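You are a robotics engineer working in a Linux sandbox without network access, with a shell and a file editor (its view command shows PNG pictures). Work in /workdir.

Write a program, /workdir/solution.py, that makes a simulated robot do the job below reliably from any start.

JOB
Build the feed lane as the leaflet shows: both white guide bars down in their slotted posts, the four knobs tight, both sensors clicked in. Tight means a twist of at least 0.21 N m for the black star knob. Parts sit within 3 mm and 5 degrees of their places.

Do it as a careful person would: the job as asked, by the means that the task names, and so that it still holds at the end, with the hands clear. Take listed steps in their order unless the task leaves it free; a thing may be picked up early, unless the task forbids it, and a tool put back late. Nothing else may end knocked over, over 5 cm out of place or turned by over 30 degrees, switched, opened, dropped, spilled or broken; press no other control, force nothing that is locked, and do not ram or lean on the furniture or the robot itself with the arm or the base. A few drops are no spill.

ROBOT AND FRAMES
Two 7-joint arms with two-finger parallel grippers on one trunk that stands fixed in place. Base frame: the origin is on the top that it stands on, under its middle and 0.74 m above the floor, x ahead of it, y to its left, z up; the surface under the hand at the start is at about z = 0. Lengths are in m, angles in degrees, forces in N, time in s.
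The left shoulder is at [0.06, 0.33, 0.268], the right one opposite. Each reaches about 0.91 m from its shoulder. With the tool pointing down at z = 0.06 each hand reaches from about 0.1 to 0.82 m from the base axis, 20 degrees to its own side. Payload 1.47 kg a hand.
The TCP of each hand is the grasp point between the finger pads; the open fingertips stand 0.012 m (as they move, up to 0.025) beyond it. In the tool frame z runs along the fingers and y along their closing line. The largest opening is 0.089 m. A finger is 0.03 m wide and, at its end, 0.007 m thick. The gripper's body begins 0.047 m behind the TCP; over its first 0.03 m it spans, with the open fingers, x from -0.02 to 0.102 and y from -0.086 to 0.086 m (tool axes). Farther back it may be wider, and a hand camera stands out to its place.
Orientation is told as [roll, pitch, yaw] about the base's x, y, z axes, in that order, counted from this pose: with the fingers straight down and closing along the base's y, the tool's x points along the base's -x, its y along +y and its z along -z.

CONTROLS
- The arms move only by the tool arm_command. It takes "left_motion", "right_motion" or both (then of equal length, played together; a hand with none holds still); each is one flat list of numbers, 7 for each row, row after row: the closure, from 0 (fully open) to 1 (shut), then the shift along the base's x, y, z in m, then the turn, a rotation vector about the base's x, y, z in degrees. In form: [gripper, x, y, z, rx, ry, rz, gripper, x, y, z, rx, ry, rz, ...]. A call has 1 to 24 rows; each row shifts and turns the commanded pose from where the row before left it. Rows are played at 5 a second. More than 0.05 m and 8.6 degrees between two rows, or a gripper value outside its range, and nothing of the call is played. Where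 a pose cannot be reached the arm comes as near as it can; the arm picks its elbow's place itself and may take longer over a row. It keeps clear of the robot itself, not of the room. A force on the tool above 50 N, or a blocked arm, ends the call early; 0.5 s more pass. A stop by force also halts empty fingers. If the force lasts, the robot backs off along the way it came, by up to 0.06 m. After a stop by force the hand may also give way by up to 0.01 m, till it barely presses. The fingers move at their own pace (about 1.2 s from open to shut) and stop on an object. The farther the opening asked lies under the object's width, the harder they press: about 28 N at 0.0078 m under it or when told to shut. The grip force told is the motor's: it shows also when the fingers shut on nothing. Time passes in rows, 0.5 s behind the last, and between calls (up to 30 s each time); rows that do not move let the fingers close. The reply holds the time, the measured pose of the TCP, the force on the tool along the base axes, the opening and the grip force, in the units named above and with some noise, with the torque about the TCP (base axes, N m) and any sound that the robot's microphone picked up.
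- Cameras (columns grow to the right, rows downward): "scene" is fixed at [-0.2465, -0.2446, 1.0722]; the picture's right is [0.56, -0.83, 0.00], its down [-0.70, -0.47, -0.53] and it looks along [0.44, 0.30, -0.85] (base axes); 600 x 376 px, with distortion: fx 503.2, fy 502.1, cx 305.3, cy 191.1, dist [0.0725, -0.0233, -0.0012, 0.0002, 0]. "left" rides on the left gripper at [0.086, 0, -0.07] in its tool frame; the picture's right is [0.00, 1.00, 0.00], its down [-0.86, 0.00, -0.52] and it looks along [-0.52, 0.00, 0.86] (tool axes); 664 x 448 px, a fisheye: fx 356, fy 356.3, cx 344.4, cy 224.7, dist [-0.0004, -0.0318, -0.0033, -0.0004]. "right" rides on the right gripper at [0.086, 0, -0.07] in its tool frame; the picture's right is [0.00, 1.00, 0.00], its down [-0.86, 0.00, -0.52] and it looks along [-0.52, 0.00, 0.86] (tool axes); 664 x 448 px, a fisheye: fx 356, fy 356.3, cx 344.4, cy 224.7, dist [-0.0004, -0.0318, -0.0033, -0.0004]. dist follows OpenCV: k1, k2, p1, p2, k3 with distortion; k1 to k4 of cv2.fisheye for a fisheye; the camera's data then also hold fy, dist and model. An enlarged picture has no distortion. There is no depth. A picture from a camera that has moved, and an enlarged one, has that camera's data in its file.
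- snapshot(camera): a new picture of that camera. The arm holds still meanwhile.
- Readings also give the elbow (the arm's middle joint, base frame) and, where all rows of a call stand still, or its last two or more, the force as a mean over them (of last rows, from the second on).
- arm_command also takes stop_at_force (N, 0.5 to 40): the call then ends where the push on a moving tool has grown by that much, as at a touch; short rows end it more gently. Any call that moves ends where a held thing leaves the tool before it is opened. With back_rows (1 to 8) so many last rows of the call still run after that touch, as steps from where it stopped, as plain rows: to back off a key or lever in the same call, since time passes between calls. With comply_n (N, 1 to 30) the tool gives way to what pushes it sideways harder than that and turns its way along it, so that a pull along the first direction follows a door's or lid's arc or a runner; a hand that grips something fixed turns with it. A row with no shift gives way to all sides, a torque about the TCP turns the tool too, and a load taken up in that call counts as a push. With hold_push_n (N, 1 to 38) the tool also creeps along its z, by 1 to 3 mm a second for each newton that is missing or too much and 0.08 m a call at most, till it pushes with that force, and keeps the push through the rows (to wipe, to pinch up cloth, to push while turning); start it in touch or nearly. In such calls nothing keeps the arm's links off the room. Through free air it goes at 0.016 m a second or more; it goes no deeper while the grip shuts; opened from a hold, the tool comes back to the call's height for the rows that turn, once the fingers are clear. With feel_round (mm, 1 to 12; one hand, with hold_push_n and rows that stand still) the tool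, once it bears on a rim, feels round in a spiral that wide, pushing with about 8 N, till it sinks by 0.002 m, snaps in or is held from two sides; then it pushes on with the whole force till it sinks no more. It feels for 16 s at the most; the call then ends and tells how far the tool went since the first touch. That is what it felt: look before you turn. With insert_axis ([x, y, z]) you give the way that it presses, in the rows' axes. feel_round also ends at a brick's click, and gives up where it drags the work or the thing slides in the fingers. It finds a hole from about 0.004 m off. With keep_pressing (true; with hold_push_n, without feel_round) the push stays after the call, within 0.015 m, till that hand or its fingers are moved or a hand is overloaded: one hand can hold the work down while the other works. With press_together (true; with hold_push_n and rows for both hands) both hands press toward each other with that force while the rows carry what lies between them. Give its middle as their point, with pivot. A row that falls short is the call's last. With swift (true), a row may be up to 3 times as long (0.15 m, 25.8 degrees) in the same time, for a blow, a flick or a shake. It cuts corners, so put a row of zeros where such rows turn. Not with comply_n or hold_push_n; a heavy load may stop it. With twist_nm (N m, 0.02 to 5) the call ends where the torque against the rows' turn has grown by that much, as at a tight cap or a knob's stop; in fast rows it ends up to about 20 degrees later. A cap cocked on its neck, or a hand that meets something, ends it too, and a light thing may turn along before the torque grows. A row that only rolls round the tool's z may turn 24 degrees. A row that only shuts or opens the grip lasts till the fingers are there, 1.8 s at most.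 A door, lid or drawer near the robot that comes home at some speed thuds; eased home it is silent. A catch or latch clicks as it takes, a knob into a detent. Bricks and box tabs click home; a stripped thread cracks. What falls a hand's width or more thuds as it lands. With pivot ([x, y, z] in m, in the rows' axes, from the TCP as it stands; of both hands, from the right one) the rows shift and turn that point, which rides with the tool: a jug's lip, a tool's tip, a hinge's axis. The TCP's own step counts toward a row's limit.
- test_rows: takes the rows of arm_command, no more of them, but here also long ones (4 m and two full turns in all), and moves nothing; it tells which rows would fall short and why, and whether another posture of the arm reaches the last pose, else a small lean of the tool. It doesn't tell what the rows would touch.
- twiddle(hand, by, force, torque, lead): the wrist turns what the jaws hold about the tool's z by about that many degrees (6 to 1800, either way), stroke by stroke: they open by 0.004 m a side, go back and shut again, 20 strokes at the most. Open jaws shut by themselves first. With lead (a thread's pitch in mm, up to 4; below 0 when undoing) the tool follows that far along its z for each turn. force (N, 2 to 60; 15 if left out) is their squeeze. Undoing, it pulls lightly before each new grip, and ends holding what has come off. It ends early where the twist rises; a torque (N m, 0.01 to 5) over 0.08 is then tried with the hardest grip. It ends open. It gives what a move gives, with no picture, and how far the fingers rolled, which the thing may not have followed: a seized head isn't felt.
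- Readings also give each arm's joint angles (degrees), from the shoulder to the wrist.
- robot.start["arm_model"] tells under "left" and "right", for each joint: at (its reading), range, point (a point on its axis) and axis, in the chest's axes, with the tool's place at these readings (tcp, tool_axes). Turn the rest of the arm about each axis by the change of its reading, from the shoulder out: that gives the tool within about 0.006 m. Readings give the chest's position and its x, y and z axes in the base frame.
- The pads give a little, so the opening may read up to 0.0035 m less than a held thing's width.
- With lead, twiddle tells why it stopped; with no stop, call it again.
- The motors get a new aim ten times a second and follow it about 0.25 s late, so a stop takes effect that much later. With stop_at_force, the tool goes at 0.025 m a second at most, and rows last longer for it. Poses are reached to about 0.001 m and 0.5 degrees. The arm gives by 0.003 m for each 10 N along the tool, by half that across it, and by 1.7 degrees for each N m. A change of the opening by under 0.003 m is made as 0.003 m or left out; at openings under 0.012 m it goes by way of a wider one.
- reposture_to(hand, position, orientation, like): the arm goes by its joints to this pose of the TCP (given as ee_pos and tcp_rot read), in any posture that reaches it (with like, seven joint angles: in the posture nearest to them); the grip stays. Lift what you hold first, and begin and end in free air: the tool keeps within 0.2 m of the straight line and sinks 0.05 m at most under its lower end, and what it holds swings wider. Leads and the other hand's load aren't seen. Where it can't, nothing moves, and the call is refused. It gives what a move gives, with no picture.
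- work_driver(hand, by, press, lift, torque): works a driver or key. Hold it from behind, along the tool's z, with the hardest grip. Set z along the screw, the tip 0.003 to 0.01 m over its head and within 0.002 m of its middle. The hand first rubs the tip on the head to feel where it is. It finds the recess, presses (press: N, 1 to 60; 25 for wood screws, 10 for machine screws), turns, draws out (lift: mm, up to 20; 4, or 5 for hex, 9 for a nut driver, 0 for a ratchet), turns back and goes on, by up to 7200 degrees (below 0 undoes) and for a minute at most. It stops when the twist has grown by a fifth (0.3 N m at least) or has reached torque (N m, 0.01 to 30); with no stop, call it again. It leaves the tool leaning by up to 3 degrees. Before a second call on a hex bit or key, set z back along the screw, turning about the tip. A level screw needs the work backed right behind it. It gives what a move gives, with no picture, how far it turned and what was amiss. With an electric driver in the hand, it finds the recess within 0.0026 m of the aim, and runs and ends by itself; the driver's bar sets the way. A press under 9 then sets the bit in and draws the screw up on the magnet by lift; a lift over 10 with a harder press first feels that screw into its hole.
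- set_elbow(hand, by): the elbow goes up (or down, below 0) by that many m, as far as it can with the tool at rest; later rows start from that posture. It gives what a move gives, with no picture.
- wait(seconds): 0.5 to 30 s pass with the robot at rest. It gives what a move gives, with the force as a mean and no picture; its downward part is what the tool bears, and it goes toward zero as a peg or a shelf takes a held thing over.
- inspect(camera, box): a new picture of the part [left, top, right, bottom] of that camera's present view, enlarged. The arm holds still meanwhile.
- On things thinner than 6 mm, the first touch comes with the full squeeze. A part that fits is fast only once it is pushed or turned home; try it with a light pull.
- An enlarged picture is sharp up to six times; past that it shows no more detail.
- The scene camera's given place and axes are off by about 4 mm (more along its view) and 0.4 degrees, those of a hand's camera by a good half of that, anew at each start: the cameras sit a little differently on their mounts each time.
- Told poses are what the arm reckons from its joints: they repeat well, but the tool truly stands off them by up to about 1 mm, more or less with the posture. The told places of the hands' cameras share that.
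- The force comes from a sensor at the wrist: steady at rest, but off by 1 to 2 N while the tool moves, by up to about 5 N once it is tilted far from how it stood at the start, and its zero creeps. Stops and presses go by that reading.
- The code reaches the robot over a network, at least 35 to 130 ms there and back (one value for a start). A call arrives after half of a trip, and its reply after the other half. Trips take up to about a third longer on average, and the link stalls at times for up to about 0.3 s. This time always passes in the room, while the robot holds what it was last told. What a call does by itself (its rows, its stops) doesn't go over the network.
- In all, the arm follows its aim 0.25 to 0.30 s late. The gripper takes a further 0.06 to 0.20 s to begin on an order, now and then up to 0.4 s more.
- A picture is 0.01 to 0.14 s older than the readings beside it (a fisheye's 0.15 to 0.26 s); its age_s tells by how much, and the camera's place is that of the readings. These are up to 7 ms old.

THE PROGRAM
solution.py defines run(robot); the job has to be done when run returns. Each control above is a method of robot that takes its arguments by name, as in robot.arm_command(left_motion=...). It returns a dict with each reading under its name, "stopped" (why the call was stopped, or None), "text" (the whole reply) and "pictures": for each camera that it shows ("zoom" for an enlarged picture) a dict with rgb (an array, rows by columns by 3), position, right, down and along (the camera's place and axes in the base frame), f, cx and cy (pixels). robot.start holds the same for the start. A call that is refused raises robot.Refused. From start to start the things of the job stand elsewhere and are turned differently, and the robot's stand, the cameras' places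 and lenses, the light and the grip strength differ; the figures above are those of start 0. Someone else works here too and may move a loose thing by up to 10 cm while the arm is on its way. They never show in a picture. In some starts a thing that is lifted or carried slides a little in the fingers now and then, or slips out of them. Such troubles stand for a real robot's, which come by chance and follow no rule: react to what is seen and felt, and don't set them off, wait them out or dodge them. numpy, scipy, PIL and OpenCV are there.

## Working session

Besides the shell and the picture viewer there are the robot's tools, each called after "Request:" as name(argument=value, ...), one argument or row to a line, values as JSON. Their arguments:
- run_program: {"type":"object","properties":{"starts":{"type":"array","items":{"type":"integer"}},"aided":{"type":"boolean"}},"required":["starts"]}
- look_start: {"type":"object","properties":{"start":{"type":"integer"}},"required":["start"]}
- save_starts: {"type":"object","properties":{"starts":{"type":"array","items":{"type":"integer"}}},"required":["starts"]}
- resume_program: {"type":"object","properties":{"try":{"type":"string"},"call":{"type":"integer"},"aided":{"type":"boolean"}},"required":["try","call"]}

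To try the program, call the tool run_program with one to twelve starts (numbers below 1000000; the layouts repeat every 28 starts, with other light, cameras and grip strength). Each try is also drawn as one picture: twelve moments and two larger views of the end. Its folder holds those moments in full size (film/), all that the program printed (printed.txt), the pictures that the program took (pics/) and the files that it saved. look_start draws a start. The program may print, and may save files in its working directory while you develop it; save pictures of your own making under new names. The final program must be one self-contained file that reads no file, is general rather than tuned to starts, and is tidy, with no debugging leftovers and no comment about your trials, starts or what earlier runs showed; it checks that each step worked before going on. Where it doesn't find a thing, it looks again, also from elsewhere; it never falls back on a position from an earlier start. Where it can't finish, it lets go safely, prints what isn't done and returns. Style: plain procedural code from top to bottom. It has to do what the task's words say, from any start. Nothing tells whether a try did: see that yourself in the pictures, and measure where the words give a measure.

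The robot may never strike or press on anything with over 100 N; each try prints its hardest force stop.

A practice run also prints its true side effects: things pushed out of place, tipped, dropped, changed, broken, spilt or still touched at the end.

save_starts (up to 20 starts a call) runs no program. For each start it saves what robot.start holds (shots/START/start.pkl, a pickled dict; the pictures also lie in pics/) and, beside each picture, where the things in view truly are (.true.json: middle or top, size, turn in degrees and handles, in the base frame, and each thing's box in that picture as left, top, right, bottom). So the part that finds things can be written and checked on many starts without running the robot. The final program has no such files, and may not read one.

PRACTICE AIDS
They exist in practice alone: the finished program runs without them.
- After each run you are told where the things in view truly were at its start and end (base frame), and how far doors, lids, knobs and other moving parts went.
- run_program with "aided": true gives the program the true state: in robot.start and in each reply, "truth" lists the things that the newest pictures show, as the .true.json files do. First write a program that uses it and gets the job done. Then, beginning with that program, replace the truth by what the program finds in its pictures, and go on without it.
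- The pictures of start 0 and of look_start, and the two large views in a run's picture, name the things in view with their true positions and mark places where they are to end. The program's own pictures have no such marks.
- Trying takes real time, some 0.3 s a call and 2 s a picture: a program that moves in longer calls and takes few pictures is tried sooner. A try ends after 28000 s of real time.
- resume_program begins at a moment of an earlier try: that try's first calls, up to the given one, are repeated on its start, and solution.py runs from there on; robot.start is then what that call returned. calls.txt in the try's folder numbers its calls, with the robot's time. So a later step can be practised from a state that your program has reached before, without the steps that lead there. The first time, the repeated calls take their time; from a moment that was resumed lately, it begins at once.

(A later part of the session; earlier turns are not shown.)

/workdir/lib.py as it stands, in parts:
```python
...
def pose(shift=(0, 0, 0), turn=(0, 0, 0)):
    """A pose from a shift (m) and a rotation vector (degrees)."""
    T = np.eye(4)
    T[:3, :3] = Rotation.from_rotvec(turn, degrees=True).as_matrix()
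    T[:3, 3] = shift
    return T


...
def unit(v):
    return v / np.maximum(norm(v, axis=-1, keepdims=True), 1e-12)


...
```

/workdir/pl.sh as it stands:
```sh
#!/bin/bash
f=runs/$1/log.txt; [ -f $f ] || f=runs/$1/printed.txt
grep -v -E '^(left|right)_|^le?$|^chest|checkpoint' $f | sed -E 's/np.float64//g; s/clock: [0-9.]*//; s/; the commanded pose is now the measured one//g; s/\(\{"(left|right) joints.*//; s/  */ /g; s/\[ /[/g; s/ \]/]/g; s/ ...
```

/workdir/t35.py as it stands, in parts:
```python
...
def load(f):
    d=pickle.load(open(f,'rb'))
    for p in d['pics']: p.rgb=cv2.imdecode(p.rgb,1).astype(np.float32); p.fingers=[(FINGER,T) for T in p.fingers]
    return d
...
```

```bash
cd /workdir && OMP_NUM_THREADS=1 COLS=2 python3 kv.py 028_start69 193 195 205 448; python3 - <<'EOF'
import pickle,numpy as np
np.set_printoptions(precision=4,suppress=True,linewidth=200)
c=pickle.load(open('/workdir/runs/028_start69/calls.pkl','rb'))
for n,name,k,r in c:
    if 191<=n<=197 or 447<=n<=451:
        print(n,name,{a:(np.array(b).reshape(-1,7) if 'motion' in a else b) for a,b in k.items()})
        h='left' if n<300 else 'right'
        print('   ',r.get(h+'_ee_pos'),r.get(h+'_tcp_rot'),r.get(h+'_wrist_force'),r.get(h+'_torque'),r.get(h+'_finger_gap'),r.get('stopped'))
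EOF
```

```text
[(448, 664, 3), (664, 664, 3), (448, 664, 3), (664, 664, 3)]
191 test_rows {'left_motion': array([[ 0.1498,  0.    ,  0.    , -0.    , -0.    ,  0.    , -0.    ],
       [ 0.1498,  0.    ,  0.    , -0.0753,  0.    ,  0.    ,  0.    ],
       [ 0.1498,  0.    ,  0.    , -0.0753,  0.    ,  0.    ,  0.    ],
       [ 0.1498, -0.0059, -0.014 , -0.037 ,  0.    ,  0.    ,  0.    ],
       [ 0.1498,  0.    ,  0.    ,  0.01  ,  0.    ,  0.    , -0.    ],
       [ 0.1498,  0.    ,  0.    ,  0.09  ,  0.    ,  0.    ,  0.    ],
       [ 0.1498,  0.    ,  0.    ,  0.09  ,  0.    ,  0.    ,  0.    ]])}
    None None None None None None
192 arm_command {'left_motion': array([[0.1498, 0.    , 0.    , 0.    , 0.    , 0.    , 0.    ]])}
    [0.1858, -0.2966, 0.2218] [20.3, -9.3, -179.3] [-0.3, 0.2, -0.1] [-0.04, -0.05, 0.02] 0.076 None
193 snapshot {'camera': 'left'}
    None None None None None None
194 arm_command {'left_motion': array([[ 0.2624,  0.001 ,  0.0001,  0.001 , -0.088 ,  1.2591, -0.0776],
       [ 0.2624,  0.    ,  0.    , -0.0254,  0.    ,  0.    ,  0.    ],
       [ 0.2624,  0.    ,  0.    , -0.0254,  0.    ,  0.    ,  0.    ],
       [ 0.2624,  0.    ,  0.    , -0.0254,  0.    ,  0.    ,  0.    ],
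       [ 0.2624,  0.    ,  0.    , -0.0254,  0.    ,  0.    ,  0.    ],
       [ 0.2624,  0.    ,  0.    , -0.0254,  0.    ,  0.    ,  0.    ],
       [ 0.2624,  0.    ,  0.    ,  0.    ,  0.    ,  0.    ,  0.    ]])}
    [0.1866, -0.2968, 0.0957] [20.2, -10.8, -179.1] [0.2, 0.3, -0.5] [-0.08, 0.02, 0.0] 0.0659 None
195 inspect {'camera': 'left', 'box': [257, 136, 400, 278]}
    None None None None None None
196 arm_command {'left_motion': array([[ 0.2624,  0.0049,  0.0006, -0.0258, -0.3792,  4.6764,  0.1377],
       [ 0.2624,  0.    ,  0.    ,  0.    ,  0.    ,  0.    ,  0.    ]])}
    [0.1846, -0.2968, 0.0747] [20.8, -14.5, -179.6] [-0.4, 0.5, -0.3] [-0.09, -0.05, 0.02] 0.0659 stopped in row 2 (left hand): the force on the tool passed its limit at 50 N (the readings are from after the stop); the commanded pose is now the measured one
197 arm_command {'left_motion': array([[0.2624, 0.    , 0.    , 0.    , 0.    , 0.    , 0.    ],
       [0.2624, 0.    , 0.    , 0.    , 0.    , 0.    , 0.    ],
       [0.2624, 0.    , 0.    , 0.    , 0.    , 0.    , 0.    ],
       [0.2624, 0.    , 0.    , 0.    , 0.    , 0.    , 0.    ]])}
    [0.1844, -0.297, 0.0749] [20.8, -14.7, -179.6] [-0.4, 0.7, -0.5] [-0.07, -0.03, 0.03] 0.0659 None
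447 arm_command {'right_motion': array([[ 0.3863,  0.0008,  0.0014,  0.0003, -0.7211,  1.6612,  0.4071],
       [ 0.3863,  0.    ,  0.    , -0.0255,  0.    ,  0.    ,  0.    ],
       [ 0.3863,  0.    ,  0.    , -0.0255,  0.    ,  0.    ,  0.    ],
       [ 0.3863,  0.    ,  0.    , -0.0255,  0.    , -0.    ,  0.    ],
       [ 0.3863,  0.    ,  0.    , -0.0255,  0.    ,  0.    ,  0.    ],
       [ 0.3863,  0.    ,  0.    , -0.0255,  0.    ,  0.    ,  0.    ],
       [ 0.3863,  0.    ,  0.    ,  0.    ,  0.    ,  0.    ,  0.    ]])}
    [0.1539, -0.2593, 0.0954] [20.3, -11.2, -159.5] [0.8, -0.2, 1.2] [0.1, 0.1, -0.01] 0.0544 None
448 inspect {'camera': 'right', 'box': [255, 137, 400, 282]}
    None None None None None None
449 arm_command {'right_motion': array([[ 0.3863,  0.0033,  0.0017, -0.0256, -1.6532,  3.7155,  0.48  ],
       [ 0.3863,  0.    ,  0.    ,  0.    ,  0.    ,  0.    ,  0.    ]])}
    [0.1566, -0.2582, 0.07] [20.7, -15.2, -159.1] [0.6, 0.1, 0.9] [0.06, 0.05, 0.0] 0.0544 None
450 arm_command {'right_motion': array([[ 0.3863, -0.0005, -0.0021, -0.0045,  0.0014,  0.0038, -0.0015],
       [ 0.3863, -0.0005, -0.0021, -0.0045,  0.0014,  0.0038, -0.0015],
       [ 0.3863, -0.0005, -0.0021, -0.0045,  0.0014,  0.0038, -0.0015],
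       [ 0.3863, -0.0005, -0.0021, -0.0045,  0.0014,  0.0038, -0.0015],
       [ 0.3863, -0.0005, -0.0021, -0.0045,  0.0014,  0.0038, -0.0015],
       [ 0.3863, -0.0005, -0.0021, -0.0045,  0.0014,  0.0038, -0.0015],
       [ 0.3863, -0.0005, -0.0021, -0.0045,  0.0014,  0.0038, -0.0015],
       [ 0.3863, -0.0005, -0.0021, -0.0045,  0.0014,  0.0038, -0.0015],
       [ 0.3863,  0.    ,  0.    ,  0.    ,  0.    ,  0.    ,  0.    ]]), 'stop_at_force': 5}
    [0.1531, -0.2739, 0.0349] [20.6, -15.2, -159.1] [0.7, 0.0, 2.0] [0.1, 0.05, -0.02] 0.0544 stopped in row 9 (right hand): the force on the tool changed by as much as was asked; the commanded pose now lies on the row's line, as far along as the tool got
451 arm_command {'left_motion': array([[0.527, 0.   , 0.   , 0.   , 0.   , 0.   , 0.   ],
       [0.527, 0.   , 0.   , 0.   , 0.   , 0.   , 0.   ],
       [0.527, 0.   , 0.   , 0.   , 0.   , 0.   , 0.   ],
       [0.527, 0.   , 0.   , 0.   , 0.   , 0.   , 0.   ]])}
    [0.1531, -0.2738, 0.0349] [20.7, -15.2, -159.1] [0.7, 0.3, 2.0] [0.07, 0.06, -0.02] 0.0544 None
```

View /workdir/pics/m1.png

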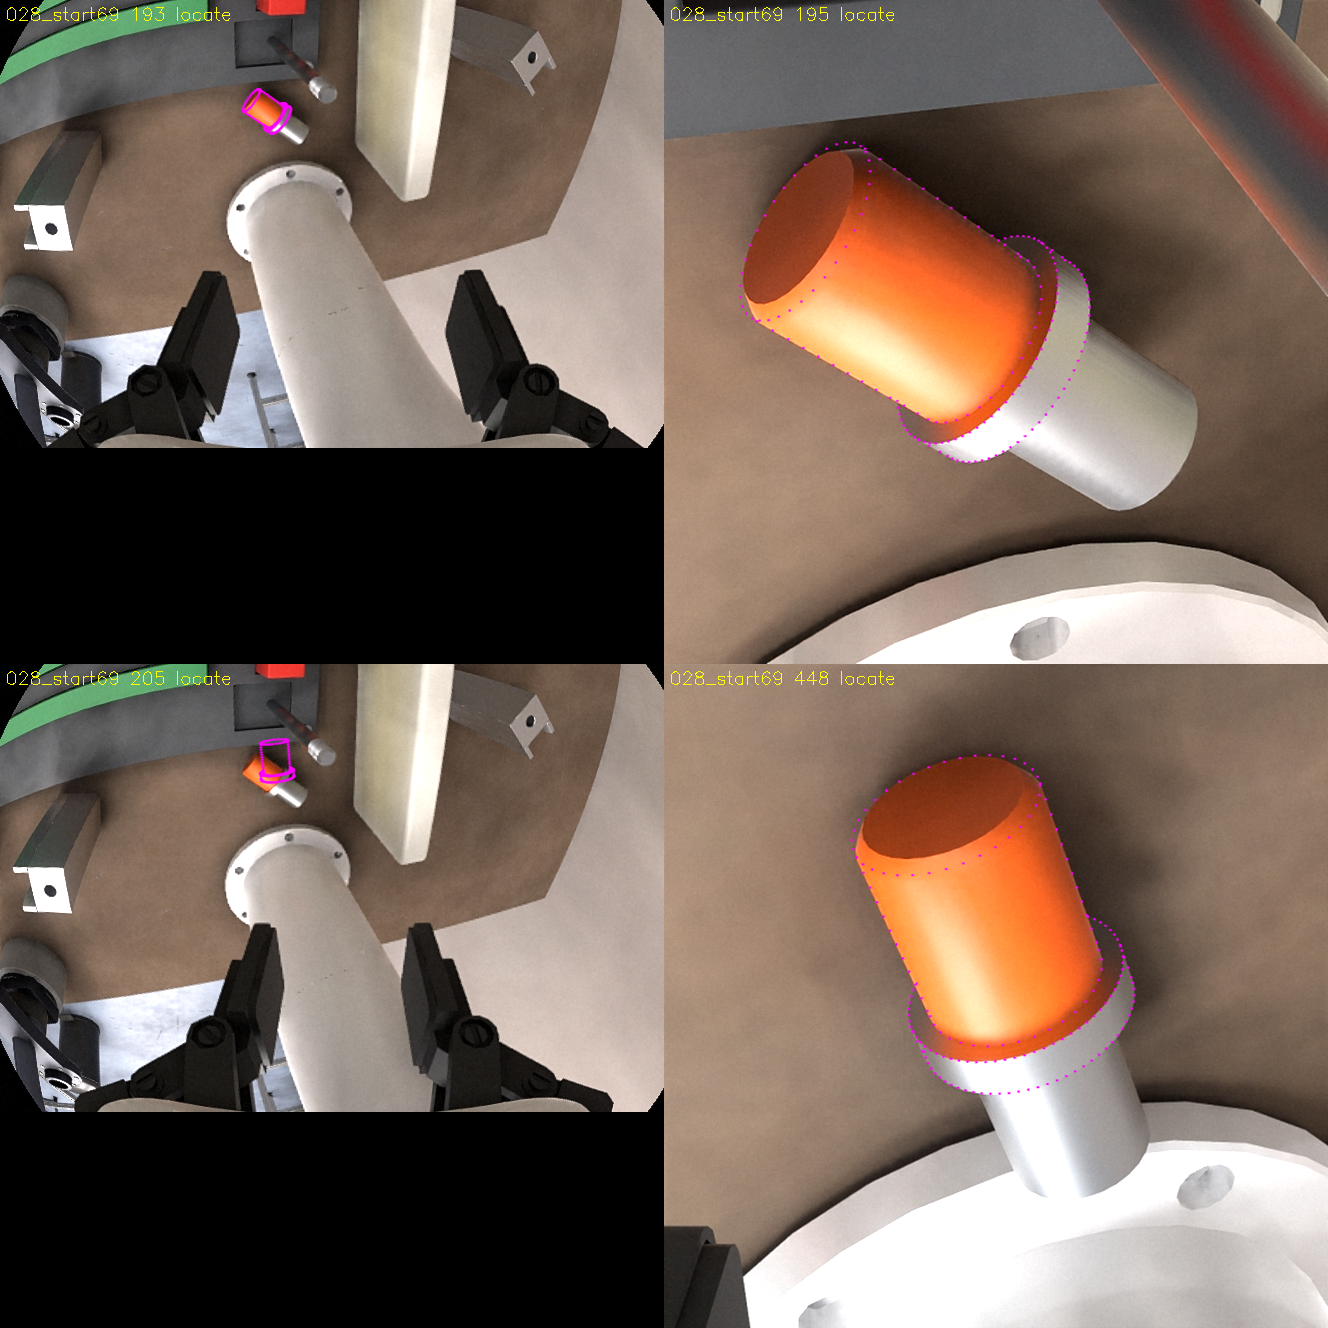

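```bash
cd /workdir && cat src/b_arm.py
```

```text
# ------------------------------------------------------------------ the robot's shape

# Capsules (link, end, end, radius) with all joints at zero; x, inward, z from the shoulder.
ARM_CAPSULES = [
    (0, (0.019, 0, -0.215), (0.017, 0, -0.187), 0.055),
    (0, (0, 0, -0.265), (0, 0, -0.11), 0.058),
    (0, (0, 0, -0.11), (0, 0, 0), 0.05),
    (2, (0, 0.03, 0), (0, 0.076, 0), 0.048),
    (2, (0, 0.076, 0), (0, 0.076, 0.105), 0.048),
    (2, (0, 0.076, 0.105), (0, 0, 0.11), 0.047),
    (2, (0, 0, 0.11), (0, 0, 0.19), 0.046),
    (3, (0, 0, 0.19), (0.025, 0.028, 0.27), 0.045),
    (3, (0.0525, 0.028, 0.293), (0.0525, -0.03, 0.293), 0.044),
    (4, (0.0525, -0.075, 0.293), (-0.025, -0.072, 0.375), 0.042),
    (4, (-0.025, -0.072, 0.375), (-0.025, 0, 0.38), 0.042),
    (4, (-0.025, 0, 0.38), (-0.025, 0, 0.48), 0.041),
    (5, (-0.025, 0, 0.48), (-0.025, -0.06, 0.56), 0.034),
    (5, (-0.025, -0.06, 0.59), (-0.025, -0.055, 0.6355), 0.036),
    (6, (-0.025, 0, 0.6355), (-0.101, 0, 0.66), 0.041),
    (6, (-0.101, 0, 0.645), (-0.101, 0, 0.725), 0.040)]
# The camera mast between the arms, in the base frame.
MAST_CAPSULES = [((0, 0, 0), (0, 0, 0.02), 0.054), ((0, 0, 0.05), (0, 0, 0.08), 0.036),
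                 *(((0.02, y, 0.102), (0.064, y, 0.102), 0.012) for y in (-0.017, 0, 0.017)),
                 ((-0.085, 0, 0.105), (0, 0, 0.102), 0.033), ((0, 0, 0.12), (-0.16, 0, 0.73), 0.022),
                 ((-0.16, 0, 0.73), (-0.16, 0, 0.85), 0.022), ((-0.13, -0.04, 0.84), (-0.13, 0.04, 0.84), 0.055)]
# The gripper's housing and camera as spheres (x, y, z, radius) in the tool frame.
HOUSING = np.array([(0, 0, -0.128, 0.041), (0, 0.016, -0.097, 0.035), (0, -0.016, -0.097, 0.035),
                    (0, -0.033, -0.067, 0.023), (0, -0.011, -0.067, 0.023), (0, 0.011, -0.067, 0.023),
                    (0, 0.033, -0.067, 0.023), (-0.038, 0, -0.105, 0.025), (0.06, 0, -0.105, 0.013),
                    (0.089, 0, -0.077, 0.021)])
FULL_GAP, KNUCKLE = 0.0888, 0.016
PAIRS_APART = {0: 4, 2: 5, 3: 6, 4: 7}      # link: the first later link that can meet it


def beads(a, b, radius):
    points = np.linspace(a, b, int(np.ceil(norm(np.subtract(a, b)) / (0.8 * radius))) + 1)
    return np.c_[points, np.full(len(points), radius)]


def tip_reach(gap):
    """How far the fingertips stand beyond the TCP; the fingers swing on 55 mm links."""
    return np.sqrt(0.055 ** 2 - (gap / 2 - 0.009) ** 2) - 0.0302


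def finger_spheres(gap):
    tip = tip_reach(gap)
    rows = [(x, r, back, r) for back, r, xs in ((0.0035, 0.0035, (-0.012, -0.004, 0.004, 0.012)),
                                                (0.011, 0.0066, (-0.009, 0, 0.009)),
                                                (0.019, 0.007, (-0.009, 0, 0.009)),
                                                (0.031, 0.0095, (-0.007, 0.007)),
                                                (0.045, 0.013, (-0.004, 0.004))) for x in xs]
    rows += [(0, 0.024, 0.062, KNUCKLE), (0, 0.024, 0.083, KNUCKLE)]
    return np.array([(x, side * (gap / 2 + out), tip - back, r) for x, out, back, r in rows for side in (-1, 1)])


def build_arm(hand):
    """Joint axes, tool and body spheres of one arm, with all joints turned back to zero."""
    told = cell.robot.start["arm_model"][hand]
    chest = np.array(cell.robot.start["chest position"])
    T, points, axes = np.eye(4), [], []
    for point, axis, angle in zip(told["point"] + chest, unit(np.array(told["axis"])), told["at"]):
        points.append(carry(T, point))
        axes.append(T[:3, :3] @ axis)
        T = T @ pose(point, -angle * axis) @ pose(-point)
    tool = pose(told["tcp"] + chest)
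    tool[:3, :3] = Rotation.from_matrix(np.array(told["tool_axes"]).T).as_matrix()
    mirror = np.array([1, -np.sign(points[0][1]), 1])
    groups = [(link, beads(points[0] + mirror * a, points[0] + mirror * b, r)) for link, a, b, r in ARM_CAPSULES]
    return SimpleNamespace(points=np.array(points), axes=np.array(axes), tool=T @ tool,
                           limits=np.array(told["range"], float), spheres=np.vstack([s for _, s in groups]),
                           links=np.concatenate([[link] * len(s) for link, s in groups]))


def link_poses(hand, Q):
    """How each link has moved from its zero place, for postures Q (n x 7, degrees)."""
    arm, a = cell.arms[hand], np.radians(Q)[..., None, None]
    K = np.cross(np.eye(3), arm.axes[:, None])
    steps = np.tile(np.eye(4), (len(Q), 8, 1, 1))
    R = np.eye(3) + np.sin(a) * K + (1 - np.cos(a)) * (K @ K)
    steps[:, 1:, :3, :3] = R
    steps[:, 1:, :3, 3] = arm.points - (R @ arm.points[..., None])[..., 0]
    for k in range(2, 8):
        steps[:, k] = steps[:, k - 1] @ steps[:, k]
    return steps


def tool_poses(hand, Q):
    return link_poses(hand, np.atleast_2d(Q))[:, 7] @ cell.arms[hand].tool


def step_toward(hand, Q, T, damping):
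    """One least-norm step of postures Q toward tool pose T, and the error before it."""
    arm, links = cell.arms[hand], link_poses(hand, Q)
    tool = links[:, 7] @ arm.tool
    axes = (links[:, :7, :3, :3] @ arm.axes[..., None])[..., 0]
    points = (links[:, :7, :3, :3] @ arm.points[..., None])[..., 0] + links[:, :7, :3, 3]
    J = np.concatenate([np.cross(axes, tool[:, None, :3, 3] - points), 0.3 * axes], axis=2)
    error = np.c_[T[:3, 3] - tool[:, :3, 3],
                  0.3 * Rotation.from_matrix(T[:3, :3] @ tool[:, :3, :3].transpose(0, 2, 1)).as_rotvec()]
    pull = np.linalg.solve(J.transpose(0, 2, 1) @ J + damping ** 2 * np.eye(6), error[..., None])
    step = np.degrees((J @ pull)[..., 0])
    return step / np.maximum(1, np.abs(step).max(axis=1, keepdims=True) / 25), norm(error, axis=1)


def postures_for(hand, T, count):
    """Postures that reach tool pose T: from the present one and from scattered ones."""
    arm = cell.arms[hand]
    low, high = arm.limits[:, 0] + 5, arm.limits[:, 1] - 5
    reach = T[:3, 3] - arm.points[0]
    facing = np.degrees(np.arctan2(reach[1], reach[0])) * arm.axes[0, 2]
    Q = np.array([facing, -10, 0, 115, 0, 70, 0]) + cell.rng.normal(size=(count, 7)) * (35, 30, 35, 25, 25, 25, 90)
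    Q[count // 2:] = cell.rng.uniform((-175, -100, -175, 60, -175, -60, -175), (175, 60, 175, 175, 175, 120, 175),
                                      (count - count // 2, 7))
    Q[0] = joints(hand)
    for damping in [0.05] * 16 + [0.01] * 14:
        step, error = step_toward(hand, Q, T, damping)
        Q += step
        Q[:, ::2] = (Q[:, ::2] + 180) % 360 - 180
        Q[:, 1::2] = np.clip(Q[:, 1::2], low[1::2], high[1::2])
    return Q[(error < 5e-4) & (Q >= low).all(axis=1) & (Q <= high).all(axis=1) & (Q[:, 3] > 30)]


def follow(hand, Q, poses):
    """The postures that the arm takes along straight moves through the poses (steps x n x 7),
    and for which of the starting postures Q that goes smoothly."""
    limits = cell.arms[hand].limits
    way, smooth = [Q], np.ones(len(Q), bool)
    for A, B in zip(poses, poses[1:]):
        for T in between(A, B, 0.012, 6):
            before = Q
            for _ in range(2):
                step, error = step_toward(hand, Q, T, 0.004)
                Q = Q + step
            smooth &= (error < 0.002) & (np.abs(Q - before).max(axis=1) < 14) & (Q[:, 3] > 29)
            smooth &= ((Q > limits[:, 0] + 3) & (Q < limits[:, 1] - 3)).all(axis=1)
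            way.append(Q)
    return np.array(way), smooth


def hand_spheres(gap, load=None):
    """The gripper, and what it holds, as spheres in the tool frame."""
    return np.vstack([HOUSING, finger_spheres(gap)] + ([] if load is None else [load]))


def guarded(gripper):
    """The gripper's radii as the robot's guard against touching itself takes them: with thicker knuckles."""
    return gripper[:, 3] + 0.01 * (gripper[:, 3] == KNUCKLE)


def body_spheres(hand, Q, gripper):
    """Middles (n x spheres x 3), radii and link numbers of the whole arm in postures Q."""
    arm, links = cell.arms[hand], link_poses(hand, Q)
    local = np.vstack([arm.spheres[:, :3], carry(arm.tool, gripper[:, :3])])
    owner = np.r_[arm.links, np.full(len(gripper), 7)]
    middles = np.empty((len(Q), len(local), 3))
    for k in np.unique(owner):
        middles[:, owner == k] = local[owner == k] @ links[:, k, :3, :3].transpose(0, 2, 1) + links[:, k, None, :3, 3]
    return middles, np.r_[arm.spheres[:, 3], gripper[:, 3]], owner


def present_spheres(hand, loaded=True):
    gripper = present_gripper(hand) if loaded else hand_spheres(finger_gap(hand))
    middles, radii, owner = body_spheres(hand, joints(hand)[None], gripper)
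    return np.c_[middles[0], radii], owner


def sphere_gap(A, ra, B, rb):
    squared = (A ** 2).sum(-1)[..., :, None] + (B ** 2).sum(-1)[..., None, :] - 2 * A @ np.swapaxes(B, -1, -2)
    return (np.sqrt(np.maximum(squared, 0)) - ra[:, None] - rb).min(axis=(-1, -2))


def box_gaps(points, boxes):
    """Signed distance from each point to the nearest of the boxes, each a (pose, half sizes)."""
    gaps = np.full(points.shape[:-1], 1.0)
    for T, half in boxes:
        near = np.abs(points[..., 2] - T[2, 3]) < np.abs(T[2, :3]) @ half + 0.12
        if near.any():
            d = np.abs((points[near] - T[:3, 3]) @ T[:3, :3]) - half
            gaps[near] = np.minimum(gaps[near], norm(np.maximum(d, 0), axis=-1) + np.minimum(d.max(axis=-1), 0))
    return gaps


def room_gaps(points, boxes):
    """Distance to the walls, the bench top and the boxes."""
    return np.minimum.reduce([cell.wall_x - points[..., 0], points[..., 1] - cell.wall_y, points[..., 2],
                              box_gaps(points, boxes)])


def clearances(hand, Q, gripper, boxes, others):
    """Room to spare in postures Q: of the links and of the hand to the surroundings, and of both
    to the robot itself. `others` are the spheres of the mast and the other arm."""
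    middles, radii, owner = body_spheres(hand, Q, gripper)
    free = room_gaps(middles, boxes) - radii
    moving, radii = owner > 0, np.r_[radii[owner < 7], guarded(gripper)]
    own = [sphere_gap(middles[:, moving], radii[moving], others[:, :3], others[:, 3])]
    for link, later in PAIRS_APART.items():
        own.append(sphere_gap(middles[:, owner == link], radii[owner == link],
                              middles[:, owner >= later], radii[owner >= later]))
    return free[:, moving & (owner < 7)].min(axis=1), free[:, owner == 7].min(axis=1), np.min(own, axis=0)
```

```bash
cd /workdir && cat src/d_models.py | sed -n 45,120p; cat > t71.py <<'EOF'
from kv import *
out=[]
for f in sorted(glob.glob('runs/02[58]_*/k_*_locate.pkl')):
    k=pickle.load(open(f,'rb'))
    if k['kind']=='sensor' and k['T'][2,2]<0.9 and k['pics'][0].fisheye is None:
        out.append((round(float(np.degrees(np.arcsin(k['T'][2,2]))),1),round(float(k['T'][2,3])*1000,1)))
print(sorted(out))
EOF
OMP_NUM_THREADS=1 python3 t71.py; grep -h -A12 -i '"name": ".*sensor' shots/13/pics/*scene*.true.json | tr -d ' \n' | cut -c1-900
```

```text
    outline = rectangle(0, 0, *half[:2])
    return [rim(outline, half[2]), rim(outline, -half[2]), uprights(outline, -half[2], half[2])], \
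           [prism(outline, -half[2], half[2])]


def shape(half, colour, edges, solids, rests=None, falls=(), spins=None):
    """`rests` are the poses in which it lies about, `falls` those in which it may also land; a round thing
    has `spins`, the turns about its z that are worth trying."""
    edges = np.vstack(edges)
    return SimpleNamespace(half=np.array(half), colour=colour, edges=edges, solids=solids, spins=spins,
                           rests=rests or [flat(z=half[2])], falls=list(falls), span=norm(edges[:, :3], axis=1).max() + 0.015)


def lying(height, turn):
    return pose((0, 0, height), turn)


PLATE_TOP, POCKET_FLOOR, BAR_TOP, STUD_TOP = 0.016, 0.011, 0.114, 0.145
CORNERS = rectangle(0, 0, 1, 1)
STUDS = CORNERS * (0.052, 0.166)


def plate_shape():
    outlines = [rectangle(*c, 0.0178, 0.0208) for c in CORNERS * (0.052, 0.159)]
    outlines += [rectangle(x, 0, 0.0098, 0.1208) for x in (-0.02, 0.02)]
    outlines += [rectangle(0, -0.165, 0.0278, 0.0118), rectangle(0, 0, 0.0819, 0.1999)]
    edges = [rim(o, PLATE_TOP) for o in outlines] + [rim(circle(*c, 0.0047), 0.0189) for c in CORNERS * (0.073, 0.191)]
    for c in STUDS:
        edges += [rim(circle(*c, 0.003), STUD_TOP), flanks(*c, 0.004, 0.127, STUD_TOP - 0.001)]
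    solids = [prism(circle(*c, 0.0039)[::3], 0, STUD_TOP - 0.001) for c in STUDS] + [prism(outlines[-1], 0, PLATE_TOP)]
    return shape((0.082, 0.2, PLATE_TOP), "dark", edges, solids, rests=[flat()])


def post_shape(side=0.0132, back=0.0075):
    outline = np.array([(-0.02, -0.017), (0.02, -0.017), (0.02, -side), (back, -side), (back, side), (0.02, side),
                        (0.02, 0.017), (-0.02, 0.017)])
    edges = [rim(o, z) for o in (outline, circle(-0.007, 0, 0.0048)) for z in (-0.0525, 0.0525)]
    walls = [rectangle((back - 0.02) / 2, 0, (back + 0.02) / 2, 0.017)]
    walls += [rectangle(0, s * (0.017 + side) / 2, 0.02, (0.017 - side) / 2) for s in (-1, 1)]
    return shape((0.02, 0.017, 0.0525), "light", edges + [uprights(outline, -0.0525, 0.0525)],
                 [prism(o, -0.0525, 0.0525) for o in walls],
                 falls=[lying(0.02, (0, 90, 0)), lying(0.02, (0, -90, 0)), lying(0.017, (90, 0, 0))])


def knob_shape(hub=0.0103):
    edges = [rim(circle(0, 0, 0.01385, 0.0008), 0.012), rim(circle(0, 0, 0.005)[::6], 0.012)]
    edges += [rim(circle(0, 0, 0.0157, 0.0008), z) for z in (0.0098, -0.0027)] + [flanks(0, 0, 0.0162, -0.0027, 0.0098)]
    edges += [rim(circle(0, 0, r), -0.012) for r in (hub, 0.0045)] + [flanks(0, 0, hub, -0.012, -0.005)]
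    solids = [prism(circle(0, 0, 0.0162)[::6], -0.0027, 0.0098), prism(circle(0, 0, 0.0146)[::6], -0.0027, 0.012),
              prism(circle(0, 0, hub)[::2], -0.012, 0)]
    return shape((0.0155, 0.0155, 0.012), "dark", edges, solids, spins=(0, 20, 40),
                 falls=[lying(0.014, (90, 0, 0)), lying(0.0143, (65, 0, 0)), lying(0.012, (180, 0, 0))])


def sensor_shape():
    steps = ((0.009, -0.0262, -0.003), (0.013, -0.003, 0.002), (0.0105, 0.002, 0.0262))
    edges = [e for r, low, high in steps[1:]        # the stem mirrors its surroundings and shows no true edges
             for e in (rim(circle(0, 0, r), low), rim(circle(0, 0, r), high), flanks(0, 0, r, low, high))]
    return shape((0.013, 0.013, 0.027), "orange", edges, [prism(circle(0, 0, r)[::2], low, high) for r, low, high in steps],
                 rests=[flat(z=0.027), lying(0.013, (0, 90, 0))], spins=(0,))


def box_shape(half, colour, holes=(), falls=()):
    """A box, with holes (x, y, radius) that go through it from the top."""
    edges, solids = cuboid(half)
    return shape(half, colour, edges + [rim(circle(*h), z) for h in holes for z in (-half[2], half[2])], solids, falls=falls)


PLATE = plate_shape()
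LEAFLET = box_shape((0.07, 0.222, 0.158), None)
FINGER = box_shape((0.017, 0.007, 0.031), None)
SHAPES = {"plate": PLATE, "post": post_shape(), "knob": knob_shape(), "sensor": sensor_shape(),
          "strip": box_shape((0.12, 0.009, 0.008), "green"), "bar": box_shape((0.1495, 0.0108, 0.049), "light"),
          "block": box_shape((0.0108, 0.0268, 0.0273), "red", falls=[lying(0.011, (0, 90, 0))]),
          "bridge": box_shape((0.022, 0.07, 0.006), "blue", [(0, -0.052, 0.0048), (0, 0.052, 0.0048), (0, 0, 0.0096)]),
          "holder": box_shape((0.046, 0.019, 0.0145), "grey", [(-0.025, 0, 0.01), (0.025, 0, 0.01)])}
[(-6.8, 13.4), (-6.8, 14.1), (-6.6, 13.1), (-6.4, 13.7), (-6.2, 13.9), (-6.0, 13.9), (-6.0, 14.9), (-5.9, 13.9), (-5.7, 13.6), (-5.4, 14.1), (-4.9, 14.6), (-4.5, 14.6), (-3.4, 13.3), (-2.8, 14.0), (-2.4, 13.6), (-2.3, 13.8), (-1.9, 13.4), (-1.9, 13.5), (-1.5, 14.0), (-1.4, 14.7), (-1.1, 15.0), (-0.9, 13.5), (-0.9, 13.6), (-0.9, 14.1), (-0.9, 14.2), (-0.8, 13.5), (-0.8, 13.6), (-0.8, 14.7), (-0.7, 14.2), (-0.7, 14.4), (-0.6, 14.4), (-0.5, 13.8), (-0.5, 14.1), (-0.3, 13.8), (-0.3, 14.3), (-0.1, 13.3), (-0.1, 14.2), (0.0, 14.8), (0.2, 13.3), (0.2, 13.4), (0.4, 14.5), (0.5, 14.5), (0.5, 14.8), (0.6, 14.6), (0.6, 14.8), (0.7, 13.6), (0.8, 12.2), (0.8, 13.5), (0.8, 14.9), (1.1, 13.6), (1.1, 14.3), (1.2, 14.6), (1.3, 13.3), (1.4, 14.2), (1.4, 15.2), (1.5, 13.3), (1.5, 14.0), (1.5, 14.2), (1.5, 14.4), (1.7, 13.9), (2.4, 12.9), (2.6, 14.6)]
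{"time_s":0.0,"things":[{"name":"greenslidestrip","centre":[0.395,-0.112,0.008],"size":[0.24,0.018,0.016],"yaw":-96.0,"tilt":0,"foot_top_z":[0.0,0.016],"box":[259,144,336,159]},{"name":"whiteguidebar","centre":[0.314,0.081,0.05],"size":[0.3,0.022,0.099],"yaw":-4.0,"tilt":0,"foot_top_z":[0.0,0.099],"box":[219,118,244,222]},{"name":"bluebridge","centre":[0.077,0.129,0.006],"size":[0.044,0.14,0.012],"yaw":128.0,"tilt":0,"foot_top_z":[0.0,0.012],"box":[193,227,233,274]},{"name":"greenslidestrip","centre":[0.457,-0.159,0.008],"size":[0.24,0.018,0.016],"yaw":87.0,"tilt":0,"foot_top_z":[0.0,0.016],"box":[275,127,351,139]},{"name":"whiteguidebar","centre":[0.28,-0.395,0.05],"size":[0.3,0.022,0.099],"yaw":3.0,"tilt":0,"foot_top_z":[0.0,0.099],"box":[380,131,398,185]},{"name":"bluebridge","centre":[0.438,-0.555,0.006],"size":[0.044,0.14,0.012],"yaw":7.0,"tilt":0,"foot_top_z":[0.0,0.012],"box":[415
```

```bash
cd /workdir && sed -n 1,136p src/f_find.py
```

```text
# ------------------------------------------------------------------ finding things

BOX_CORNERS = np.array([(x, y, z) for z in (-1, 1) for x, y in CORNERS])
TOP_VIEW = 520      # pixels across a picture that is redrawn as seen straight down, 45 degrees to each side


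def to_top_view(eye, points):
    rays = np.asarray(points) - eye
    return (rays[..., :2] / np.maximum(-rays[..., 2:], 0.005) + 1) * TOP_VIEW / 2


def paint(mask, pixels, value):
    cv2.fillConvexPoly(mask, cv2.convexHull(np.round(16 * np.clip(pixels, -9999, 9999)).astype(np.int32)), value, shift=4)


def colour_maps(picture):
    """The picture redrawn as seen straight down: where each colour is, judged against the brown
    of the bench, and where the robot leaves the view free."""
    eye = picture.pose[:3, 3]
    slopes = np.arange(TOP_VIEW) * 2 / TOP_VIEW - 1
    ground = eye + eye[2] * np.dstack([*np.meshgrid(slopes, slopes), np.full((TOP_VIEW, TOP_VIEW), -1)])
    pixels = project(picture, ground)
    free = (sample(np.ones(picture.rgb.shape[:2], np.float32), pixels) > 0.99).astype(np.uint8)
    for *middle, radius in picture.spheres:
        if norm(middle - eye) > radius + 0.014 and middle[2] < eye[2] - radius:
            paint(free, to_top_view(eye, middle + 1.1 * radius * BALL), 0)
    for form, T in picture.fingers:
        paint(free, to_top_view(eye, carry(T, BOX_CORNERS * form.half)), 0)
    free &= ((ground[..., :2] > cell.bench[0] - 0.03) & (ground[..., :2] < cell.bench[1] + 0.02)).all(axis=2)
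    red, green, blue = np.log(sample(cv2.GaussianBlur(picture.rgb, (0, 0), 0.6), pixels) + 4).transpose(2, 0, 1)
    tones = np.dstack([red - blue, green - (red + blue) / 2, (red + green + blue) / 3])
    brown = tones[(free > 0) & (np.abs(tones[..., 0] - 0.5) < 0.4) & (np.abs(tones[..., 1]) < 0.15)]
    if len(brown) < 2000:
        return {}, free
    brown = brown[brown[:, 0] > np.percentile(brown[:, 0], 80) - 0.14]
    warm, green, light = (tones - np.median(brown, axis=0)).transpose(2, 0, 1)
    grey = (warm > -0.8) & (warm < -0.15) & (np.abs(green) < 0.2)
    brass = (warm > 0.3) & (green > 0.15)
    pale = (warm > -0.8) & (np.abs(green) < 0.2) & (light > 0) & (warm < -0.15 + 0.2 * np.maximum(light - 0.4, 0))
    return {"green": (green > 0.3) & (warm < 0.2), "blue": (warm < -0.9) & (green < 0.3), "red": (warm > 0.5) & (green < -0.3),
            "orange": (warm > 0.75) & (green > -0.3) & ~brass, "brass": brass, "grey": grey, "light": pale,
            "dark": grey & (light < 0.3) | brass}, free


BALL = unit(np.vstack([BOX_CORNERS, np.eye(3), -np.eye(3)]).astype(float))


def fallen(kind, T):
    """Whether a thing at pose T has to be stood up before it can be fitted."""
    return kind != "sensor" and T[2, 2] < 0.9


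def outline_points(kind, T):
    """Points that span a thing, and points that span the piece of it which is sure to show its colour."""
    if kind == "sensor":
        cap = [(*p, z) for p in circle(0, 0, 0.0105)[::3] for z in (0.002, 0.027)]
        return carry(T, cap + [(*p, -0.027) for p in circle(0, 0, 0.0105)[::3]]), carry(T, cap)
    if kind == "knob":
        steps = ((0.0155, 0), (0.0155, 0.011), (0.01, -0.012))[:3 if fallen(kind, T) else 2]
        points = carry(T, [(*p, z) for radius, z in steps for p in circle(0, 0, radius)[::3]])
        return points, points
    corners = carry(T, BOX_CORNERS * SHAPES[kind].half)
    corners[:, 2] = np.maximum(corners[:, 2], 0)
    return corners, corners[np.argsort(corners[:, 2])[4:]] if kind in ("post", "bar") else corners


def match_outline(kind, T, eye, evidence, window):
    """Slides a thing's outline, as seen at pose T, over a window of the evidence (1 for its colour,
    -1 for another, 0 for unknown); gives the best score and pose."""
    whole, sure = (to_top_view(eye, p) for p in outline_points(kind, T))
    corner = np.floor(whole.min(axis=0)) - 5
    masks = np.zeros((2, *(np.ceil(whole.max(axis=0)) + 6 - corner).astype(int)[::-1]), np.uint8)
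    paint(masks[0], whole - corner, 1)
    paint(masks[1], sure - corner, 1)
    ring = cv2.dilate(masks[0], np.ones((9, 9), np.uint8)) - masks[0]
    template = (masks[1] / max(masks[1].sum(), 1) - ring / ring.sum()).astype(np.float32) / 2
    size = tuple(int(v) for v in np.array(template.shape[::-1]) + 2 * window)
    patch = cv2.warpAffine(evidence, np.c_[np.eye(2), window - corner], size)
    _, score, _, at = cv2.minMaxLoc(cv2.matchTemplate(patch, template, cv2.TM_CCORR))
    return score, nudged(T, (*((np.array(at) - window) * 2 / TOP_VIEW * (eye[2] - outline_points(kind, T)[1][:, 2].mean())), 0))


def over_plate(point):
    return (np.abs(carry(inv(cell.plate), point)[:2]) < PLATE.half[:2]).all()


def suggestions(picture, kind, things):
    """For each patch of the right colour that no known thing explains: poses worth a closer test."""
    if picture.colours is None:
        picture.colours = colour_maps(picture)
    form, eye, (colours, free) = SHAPES[kind], picture.pose[:3, 3], picture.colours
    if not colours:
        return
    free, bare = free.copy(), free.copy()
    for known, T in things:
        outline = to_top_view(eye, np.maximum(carry(T, BOX_CORNERS * (known.half + 0.002)), (-9, -9, 0)))
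        paint(bare, outline, 0)
        if form.colour in ("dark", "grey") or known.colour not in ("dark", "grey"):
            paint(free, outline, 0)
    evidence = np.where(colours[form.colour], free, -1.0 * free).astype(np.float32)
    count, _, boxes, middles = cv2.connectedComponentsWithStats(
        cv2.morphologyEx((evidence > 0).astype(np.uint8), cv2.MORPH_OPEN, np.ones((3, 3), np.uint8)))
    for box, middle in zip(boxes[1:], middles[1:]):
        found = []
        for rest in form.rests + form.falls * (kind in cell.lost):
            sure = outline_points(kind, rest)[1]
            ray = np.array([*(middle * 2 / TOP_VIEW - 1), -1])
            spot = eye + (eye[2] - sure[:, 2].mean()) * ray
            area = cv2.contourArea(cv2.convexHull(to_top_view(eye, sure - sure.mean(axis=0) + spot).astype(np.float32)))
            on_plate = kind != "plate" and over_plate(spot)
            if box[4] < 0.3 * area or on_plate and kind not in cell.lost:
                continue
            spot -= on_plate * ray * (BAR_TOP if kind == "bridge" else PLATE_TOP)
            span, sectors, step = (1, 1, 1) if form.spins and abs(rest[2, 2]) > 0.9 else YAW_SEARCH.get(kind, (180, 1, 4))
            window = int(min(max(box[2:4]) / 3 + 6, 60))
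            for sector in np.arange(0, span, step).reshape(sectors, -1):
                turned = [flat(yaw=yaw) @ rest for yaw in sector]
                tries = [match_outline(kind, nudged(T, spot - outline_points(kind, T)[1].mean(axis=0)), eye, evidence, window)
                         for T in turned]
                score, T = match_outline(kind, max(tries, key=lambda t: t[0])[1], eye, evidence, 6)
                if kind == "sensor" or kind == "knob" and fallen(kind, T):      # its metal end tells which way it lies
                    points, metal = (HUB, colours["brass"]) if kind == "knob" else (STEM, colours["grey"] | colours["light"])
                    score += 0.3 * sample(np.where(metal, bare, -0.5 * bare), to_top_view(eye, carry(T, points))[None]).mean()
                found.append((score, T))
        found = [(score, T) for score, T in found if score > 0.45]
        if found:
            yield found


STEM = np.array([(0, y, z) for y in np.linspace(-0.006, 0.006, 5) for z in np.linspace(-0.025, -0.006, 8)])
HUB = np.array([(*p, -0.0095) for p in circle(0, 0, 0.0075)])
YAW_SEARCH = {"post": (360, 4, 6), "sensor": (360, 24, 15), "knob": (360, 12, 15), "block": (180, 1, 6)}
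```

```bash
cd /workdir && cat > t71.py <<'EOF'
from kv import *
import json
for f in sorted(glob.glob('runs/02[58]_*/k_*_locate.pkl')):
    k=pickle.load(open(f,'rb'))
    if k['kind']=='sensor' and k['T'][2,2]<0.9 and k['pics'][0].fisheye is None:
        t=round(float(np.degrees(np.arcsin(k['T'][2,2]))),1)
        eye=k['pics'][0].pose[:3,3]; d=unit(eye-k['T'][:3,3])@k['T'][:3,2]
        print(f[5:-11],t,k['T'][:2,3].round(3),'view',round(d,2), end=' | ' if abs(t)<3 else ' <<<\n')
print()
ts=[]
for f in glob.glob('shots/*/pics/*scene*.true.json'):
    ts+=[(t['tilt'],t['centre'][2]) for t in json.load(open(f))['things'] if 'sensor' in t['name'] and 'holder' not in t['name']]
print(sorted(set(ts)))
EOF
OMP_NUM_THREADS=1 python3 t71.py
```

```text
025_start20/k_0600 -0.6 [ 0.147 -0.18 ] view 0.49 | 025_start20/k_0627 1.1 [ 0.447 -0.062] view 0.28 | 025_start20/k_0669 -0.3 [ 0.057 -0.121] view 0.48 | 025_start20/k_0696 1.4 [ 0.443 -0.062] view 0.29 | 025_start21/k_0736 0.5 [ 0.322 -0.18 ] view 0.28 | 025_start21/k_0784 2.6 [ 0.146 -0.156] view 0.17 | 025_start22/k_0855 0.7 [ 0.275 -0.249] view 0.93 | 025_start22/k_0894 -2.8 [ 0.263 -0.237] view 0.06 | 025_start22/k_0937 -0.7 [ 0.574 -0.289] view 0.52 | 025_start22/k_0963 -5.4 [ 0.297 -0.138] view 0.19 <<<
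025_start24/k_0696 1.3 [ 0.268 -0.56 ] view 0.92 | 025_start26/k_0238 0.0 [ 0.182 -0.016] view 0.01 | 025_start26/k_0892 1.1 [ 0.443 -0.04 ] view 0.92 | 025_start26/k_0942 -0.9 [ 0.095 -0.135] view 0.51 | 025_start26/k_0970 0.2 [ 0.447 -0.039] view 0.12 | 025_start27/k_0708 0.8 [0.16 0.19] view 0.94 | 025_start27/k_0746 -1.9 [ 0.557 -0.137] view -0.51 | 025_start27/k_0779 -4.5 [ 0.293 -0.137] view 0.19 <<<
025_start34/k_0744 1.5 [ 0.296 -0.679] view 0.9 | 025_start34/k_0782 -0.9 [ 0.335 -0.588] view 0.11 | 025_start35/k_0794 -6.6 [ 0.159 -0.404] view 0.02 <<<
025_start35/k_0833 -2.4 [ 0.041 -0.444] view -0.84 | 025_start35/k_0861 -6.8 [ 0.447 -0.143] view 0.02 <<<
025_start41/k_0791 -1.5 [ 0.37  -0.553] view 0.91 | 025_start44/k_0825 0.8 [ 0.553 -0.161] view 0.92 | 025_start44/k_0863 -2.3 [ 0.162 -0.042] view -0.7 | 025_start44/k_0889 -6.4 [0.444 0.109] view 0.02 <<<
028_start29/k_0856 -0.5 [ 0.277 -0.591] view 0.51 | 028_start29/k_0919 1.2 [ 0.446 -0.106] view 0.28 | 028_start31/k_0726 -0.8 [ 0.332 -0.284] view 0.91 | 028_start31/k_0765 -1.4 [0.417 0.068] view -0.02 | 028_start31/k_0792 -3.4 [0.387 0.125] view 0.86 <<<
028_start36/k_0770 -0.5 [ 0.418 -0.719] view 0.1 | 028_start36/k_0808 0.6 [ 0.295 -0.518] view 0.28 | 028_start37/k_0744 -0.9 [ 0.281 -0.301] view 0.51 | 028_start37/k_0772 -0.1 [ 0.05  -0.233] view 0.94 | 028_start37/k_0811 1.4 [ 0.441 -0.043] view 0.29 | 028_start38/k_0588 -0.7 [ 0.228 -0.377] view 0.49 | 028_start38/k_0615 1.5 [ 0.445 -0.04 ] view 0.29 | 028_start38/k_0667 -1.1 [ 0.077 -0.184] view -0.02 | 028_start38/k_0698 0.2 [ 0.448 -0.039] view 0.13 | 028_start39/k_0644 0.5 [ 0.27  -0.465] view 0.26 | 028_start45/k_0632 0.4 [ 0.399 -0.167] view 0.01 | 028_start45/k_0661 -6.2 [ 0.296 -0.232] view 0.19 <<<
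028_start45/k_0695 -6.0 [ 0.401 -0.038] view -0.08 <<<
028_start45/k_0718 -4.9 [ 0.402 -0.038] view 0.31 <<<
028_start45/k_0745 -0.1 [0.444 0.065] view 0.12 | 028_start51/k_0823 -0.3 [ 0.105 -0.188] view 0.9 | 028_start51/k_0861 -0.8 [ 0.477 -0.184] view 0.11 | 028_start53/k_0734 0.8 [ 0.313 -0.53 ] view 0.26 | 028_start53/k_0776 -0.8 [ 0.203 -0.545] view 0.51 | 028_start53/k_0804 1.5 [ 0.383 -0.124] view 0.26 | 028_start56/k_0829 -0.9 [ 0.37  -0.177] view 0.1 | 028_start56/k_0868 0.6 [ 0.1   -0.123] view 0.28 | 028_start63/k_0240 -5.7 [ 0.182 -0.407] view 0.55 <<<
028_start63/k_0850 2.4 [0.299 0.066] view 0.16 | 028_start63/k_0870 1.5 [0.295 0.066] view 0.95 | 028_start63/k_0907 -1.9 [ 0.041 -0.444] view -0.84 | 028_start63/k_0936 -6.8 [ 0.446 -0.143] view 0.02 <<<
028_start69/k_0195 -6.0 [ 0.171 -0.319] view 0.53 <<<
028_start69/k_0448 -5.9 [ 0.145 -0.286] view 0.61 <<<
028_start69/k_0812 1.7 [ 0.369 -0.554] view 0.89 | 
[(0, 0.027), (0, 0.032), (91, 0.013), (96, 0.013)]
```

```bash
cd /workdir && ./pl.sh 025_start41 | grep -E "sensor|Trouble|relay|push|ahead|built|Not" | cut -c1-200 | head -40; echo; ./pl.sh 028_start56 | awk -F'[][ ]' '$2>=250 && $2<=312' | grep -vE "base|checkpoint" | cut -c1-250
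```

```text
[61 87s] new sensor [.371 -.552 .013] 1.054 .286
[61 87s] new sensor [.17 -.316 .013] 1.054 .306
[76 106s] sure sensor [.37 -.553 .013] [.13 .992 -.] 1.033 .544
[80 110s] sure sensor [.172 -.317 .013] [.653 .758 .] 1.138 .392
[171 213s] ahead sensor [.172 -.317 .013]
[171 213s] relay bar right [.281 -.394 .049] [.445 -.134 .049] 1.0 .374 2.79
[197 274s] ahead sensor [.172 -.317 .013]
[197 274s] relay post left [.169 -.147 .052] [.34 .181 .052] 1.0 .022 .163
[226 344s] ahead sensor [.172 -.317 .013]
[226 344s] push sensor right [.172 -.317 .013] [-.053 .092 .] [.006 -.694 -.72] 43.96 7.42
[238 393s] new sensor [.168 -.319 .013] 1.023 .289
[242 395s] sure sensor [.172 -.317 .013] [.669 .743 -.001] 1.045 .321
[242 395s] ahead sensor [.172 -.317 .013]
[242 395s] relay post right [.245 -.48 .052] [.445 .151 .052] 1.0 .035 1.62
[269 458s] ahead sensor [.172 -.317 .013]
[269 458s] push sensor right [.172 -.317 .013] [-.009 .035 .] [-.166 .621 -.766] 40.0 6.94
[276 502s] pushed False [-8.89 35.15 .4] [0 -1.1 -.5]
[283 511s] new sensor [.156 -.297 .013] .948 .305
[287 513s] sure sensor [.156 -.299 .013] [.826 .564 -.] .924 .323
[287 513s] ahead sensor [.156 -.299 .013]
[287 513s] push sensor right [.156 -.299 .013] [-.045 .078 .] [-.31 -.748 -.587] 54.07 6.24
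[293 555s] pushed True [-17.22 30.24 1.28] [0 0 -.2]
[299 562s] new sensor [.152 -.294 .013] 1.07 .416
[303 564s] sure sensor [.153 -.294 .013] [.837 .547 -.004] 1.137 .363
[303 564s] ahead sensor [.153 -.294 .013]
[303 564s] push sensor right [.153 -.294 .013] [-.016 .061 .] [-.247 -.399 -.883] 27.99 8.59
[309 606s] pushed True [-4.67 18.66 -.01] [.1 -.2 -.3]
[315 612s] new sensor [.149 -.287 .013] .917 .294
[319 614s] sure sensor [.147 -.288 .013] [.875 .484 -.] .922 .336
[319 614s] ahead sensor [.147 -.288 .013]
[449 863s] ahead sensor [.147 -.288 .013]
[785 1978s] plan sensor right [.37 -.553 .013] 0 35.03 .069
[789 1984s] locate sensor [.369 -1.269 -.13] [-4.53 .59 -.4] .446 [.433 .525] [.86 .411 .913]
[791 1986s] locate sensor [.01 .758 .899] [3.07 -.42 .] .429 [.359 .5] [.477 .047 .166]
[812 2013s] seat sensor [.34 -0 2.05] [1.384 -.153 .] .599 [.045 .127 .565]
[821 2022s] seat sensor [.288 .662 1.49] [-.396 -.131 .] .554 [.043 .228 .461]
[821 2022s] Trouble: no sensor can be reached.
[823 2055s] Trouble: no sensor can be reached.
[825 2088s] Trouble: no sensor can be reached.
[827 2120s] Trouble: no sensor can be reached.

[250 381s] ahead knob [.094 .029 .012]
[250 381s] relay post right [.124 .105 .053] [.385 .111 .052] 1.0 .01 .0
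[255 416s] locate post [-.082 .478 -.226] [-.019 .069 -1.113] .553 [.723 .495] [.333 .158 .646]
[257 417s] locate post [-.493 -.304 -.427] [.072 -.033 .145] .47 [.651 .355] [.123 .057 .228]
[261 424s] grip 34.0 [-.042 -.189 -.566] [.4 -.31 .2]
[268 432s] in hand [-.508 -.27 -.619] [-.009 -.092 -.021] [.375 .373] [.528 .291 .575]
[271 435s] in hand [-.116 .15 -.152] [-.064 -.128 -.016] [.344 .344] [.516 .24 .671]
[273 440s] set down [.133 .416 .12]
[276 444s] ahead knob [.094 .029 .012]
[276 444s] relay knob right [.094 .029 .012] [.19 -.189 .012] 1.0 30.0 4.95
[282 461s] locate knob [-1.32 -1.321 .341] [.013 0 .] .636 [.57 .696] [.372 .565 .876]
[283 461s] <arm_command stopped: stopped in row 7 (right hand): the force on the tool passed its limit at 50 N (the readings are from after the stop)>
[283 463s] SHORT [70.1 18.2 8.2 115.9 6.6 75.1 15.2] [.35 .52 7.52] [.4 -.5 2.3] {'stops so far': '1, the hardest at 50 N', 'topped in row 7 (right hand)': 'the force on 
[283 463s] Trouble: stopped in row 7 (right hand): the force on the tool passed its limit at 50 N (the readings are from after the stop).
[287 470s] ahead knob [.093 .028 .012]
[287 470s] relay knob right [.093 .028 .012] [.385 .201 .012] 1.0 45.0 4.77
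[294 489s] locate knob [.785 -.81 .008] [.002 -0 -.] .504 [.508 .507] [.244 .252 .965]
[296 492s] locate knob [-.169 .679 .67] [.075 .031 .] .605 [.641 .591] [.047 .055 .271]
[300 499s] grip 32.0 [-.999 -.277 .37] [.52 -.64 3.43]
[309 513s] in hand [.148 -.198 .588] [.025 .051 .025] [.531 .522] [.523 .669 .538]
[312 515s] in hand [-.017 .017 -.041] [.007 -.013 .007] [.592 .591] [.629 .69 .64]
```

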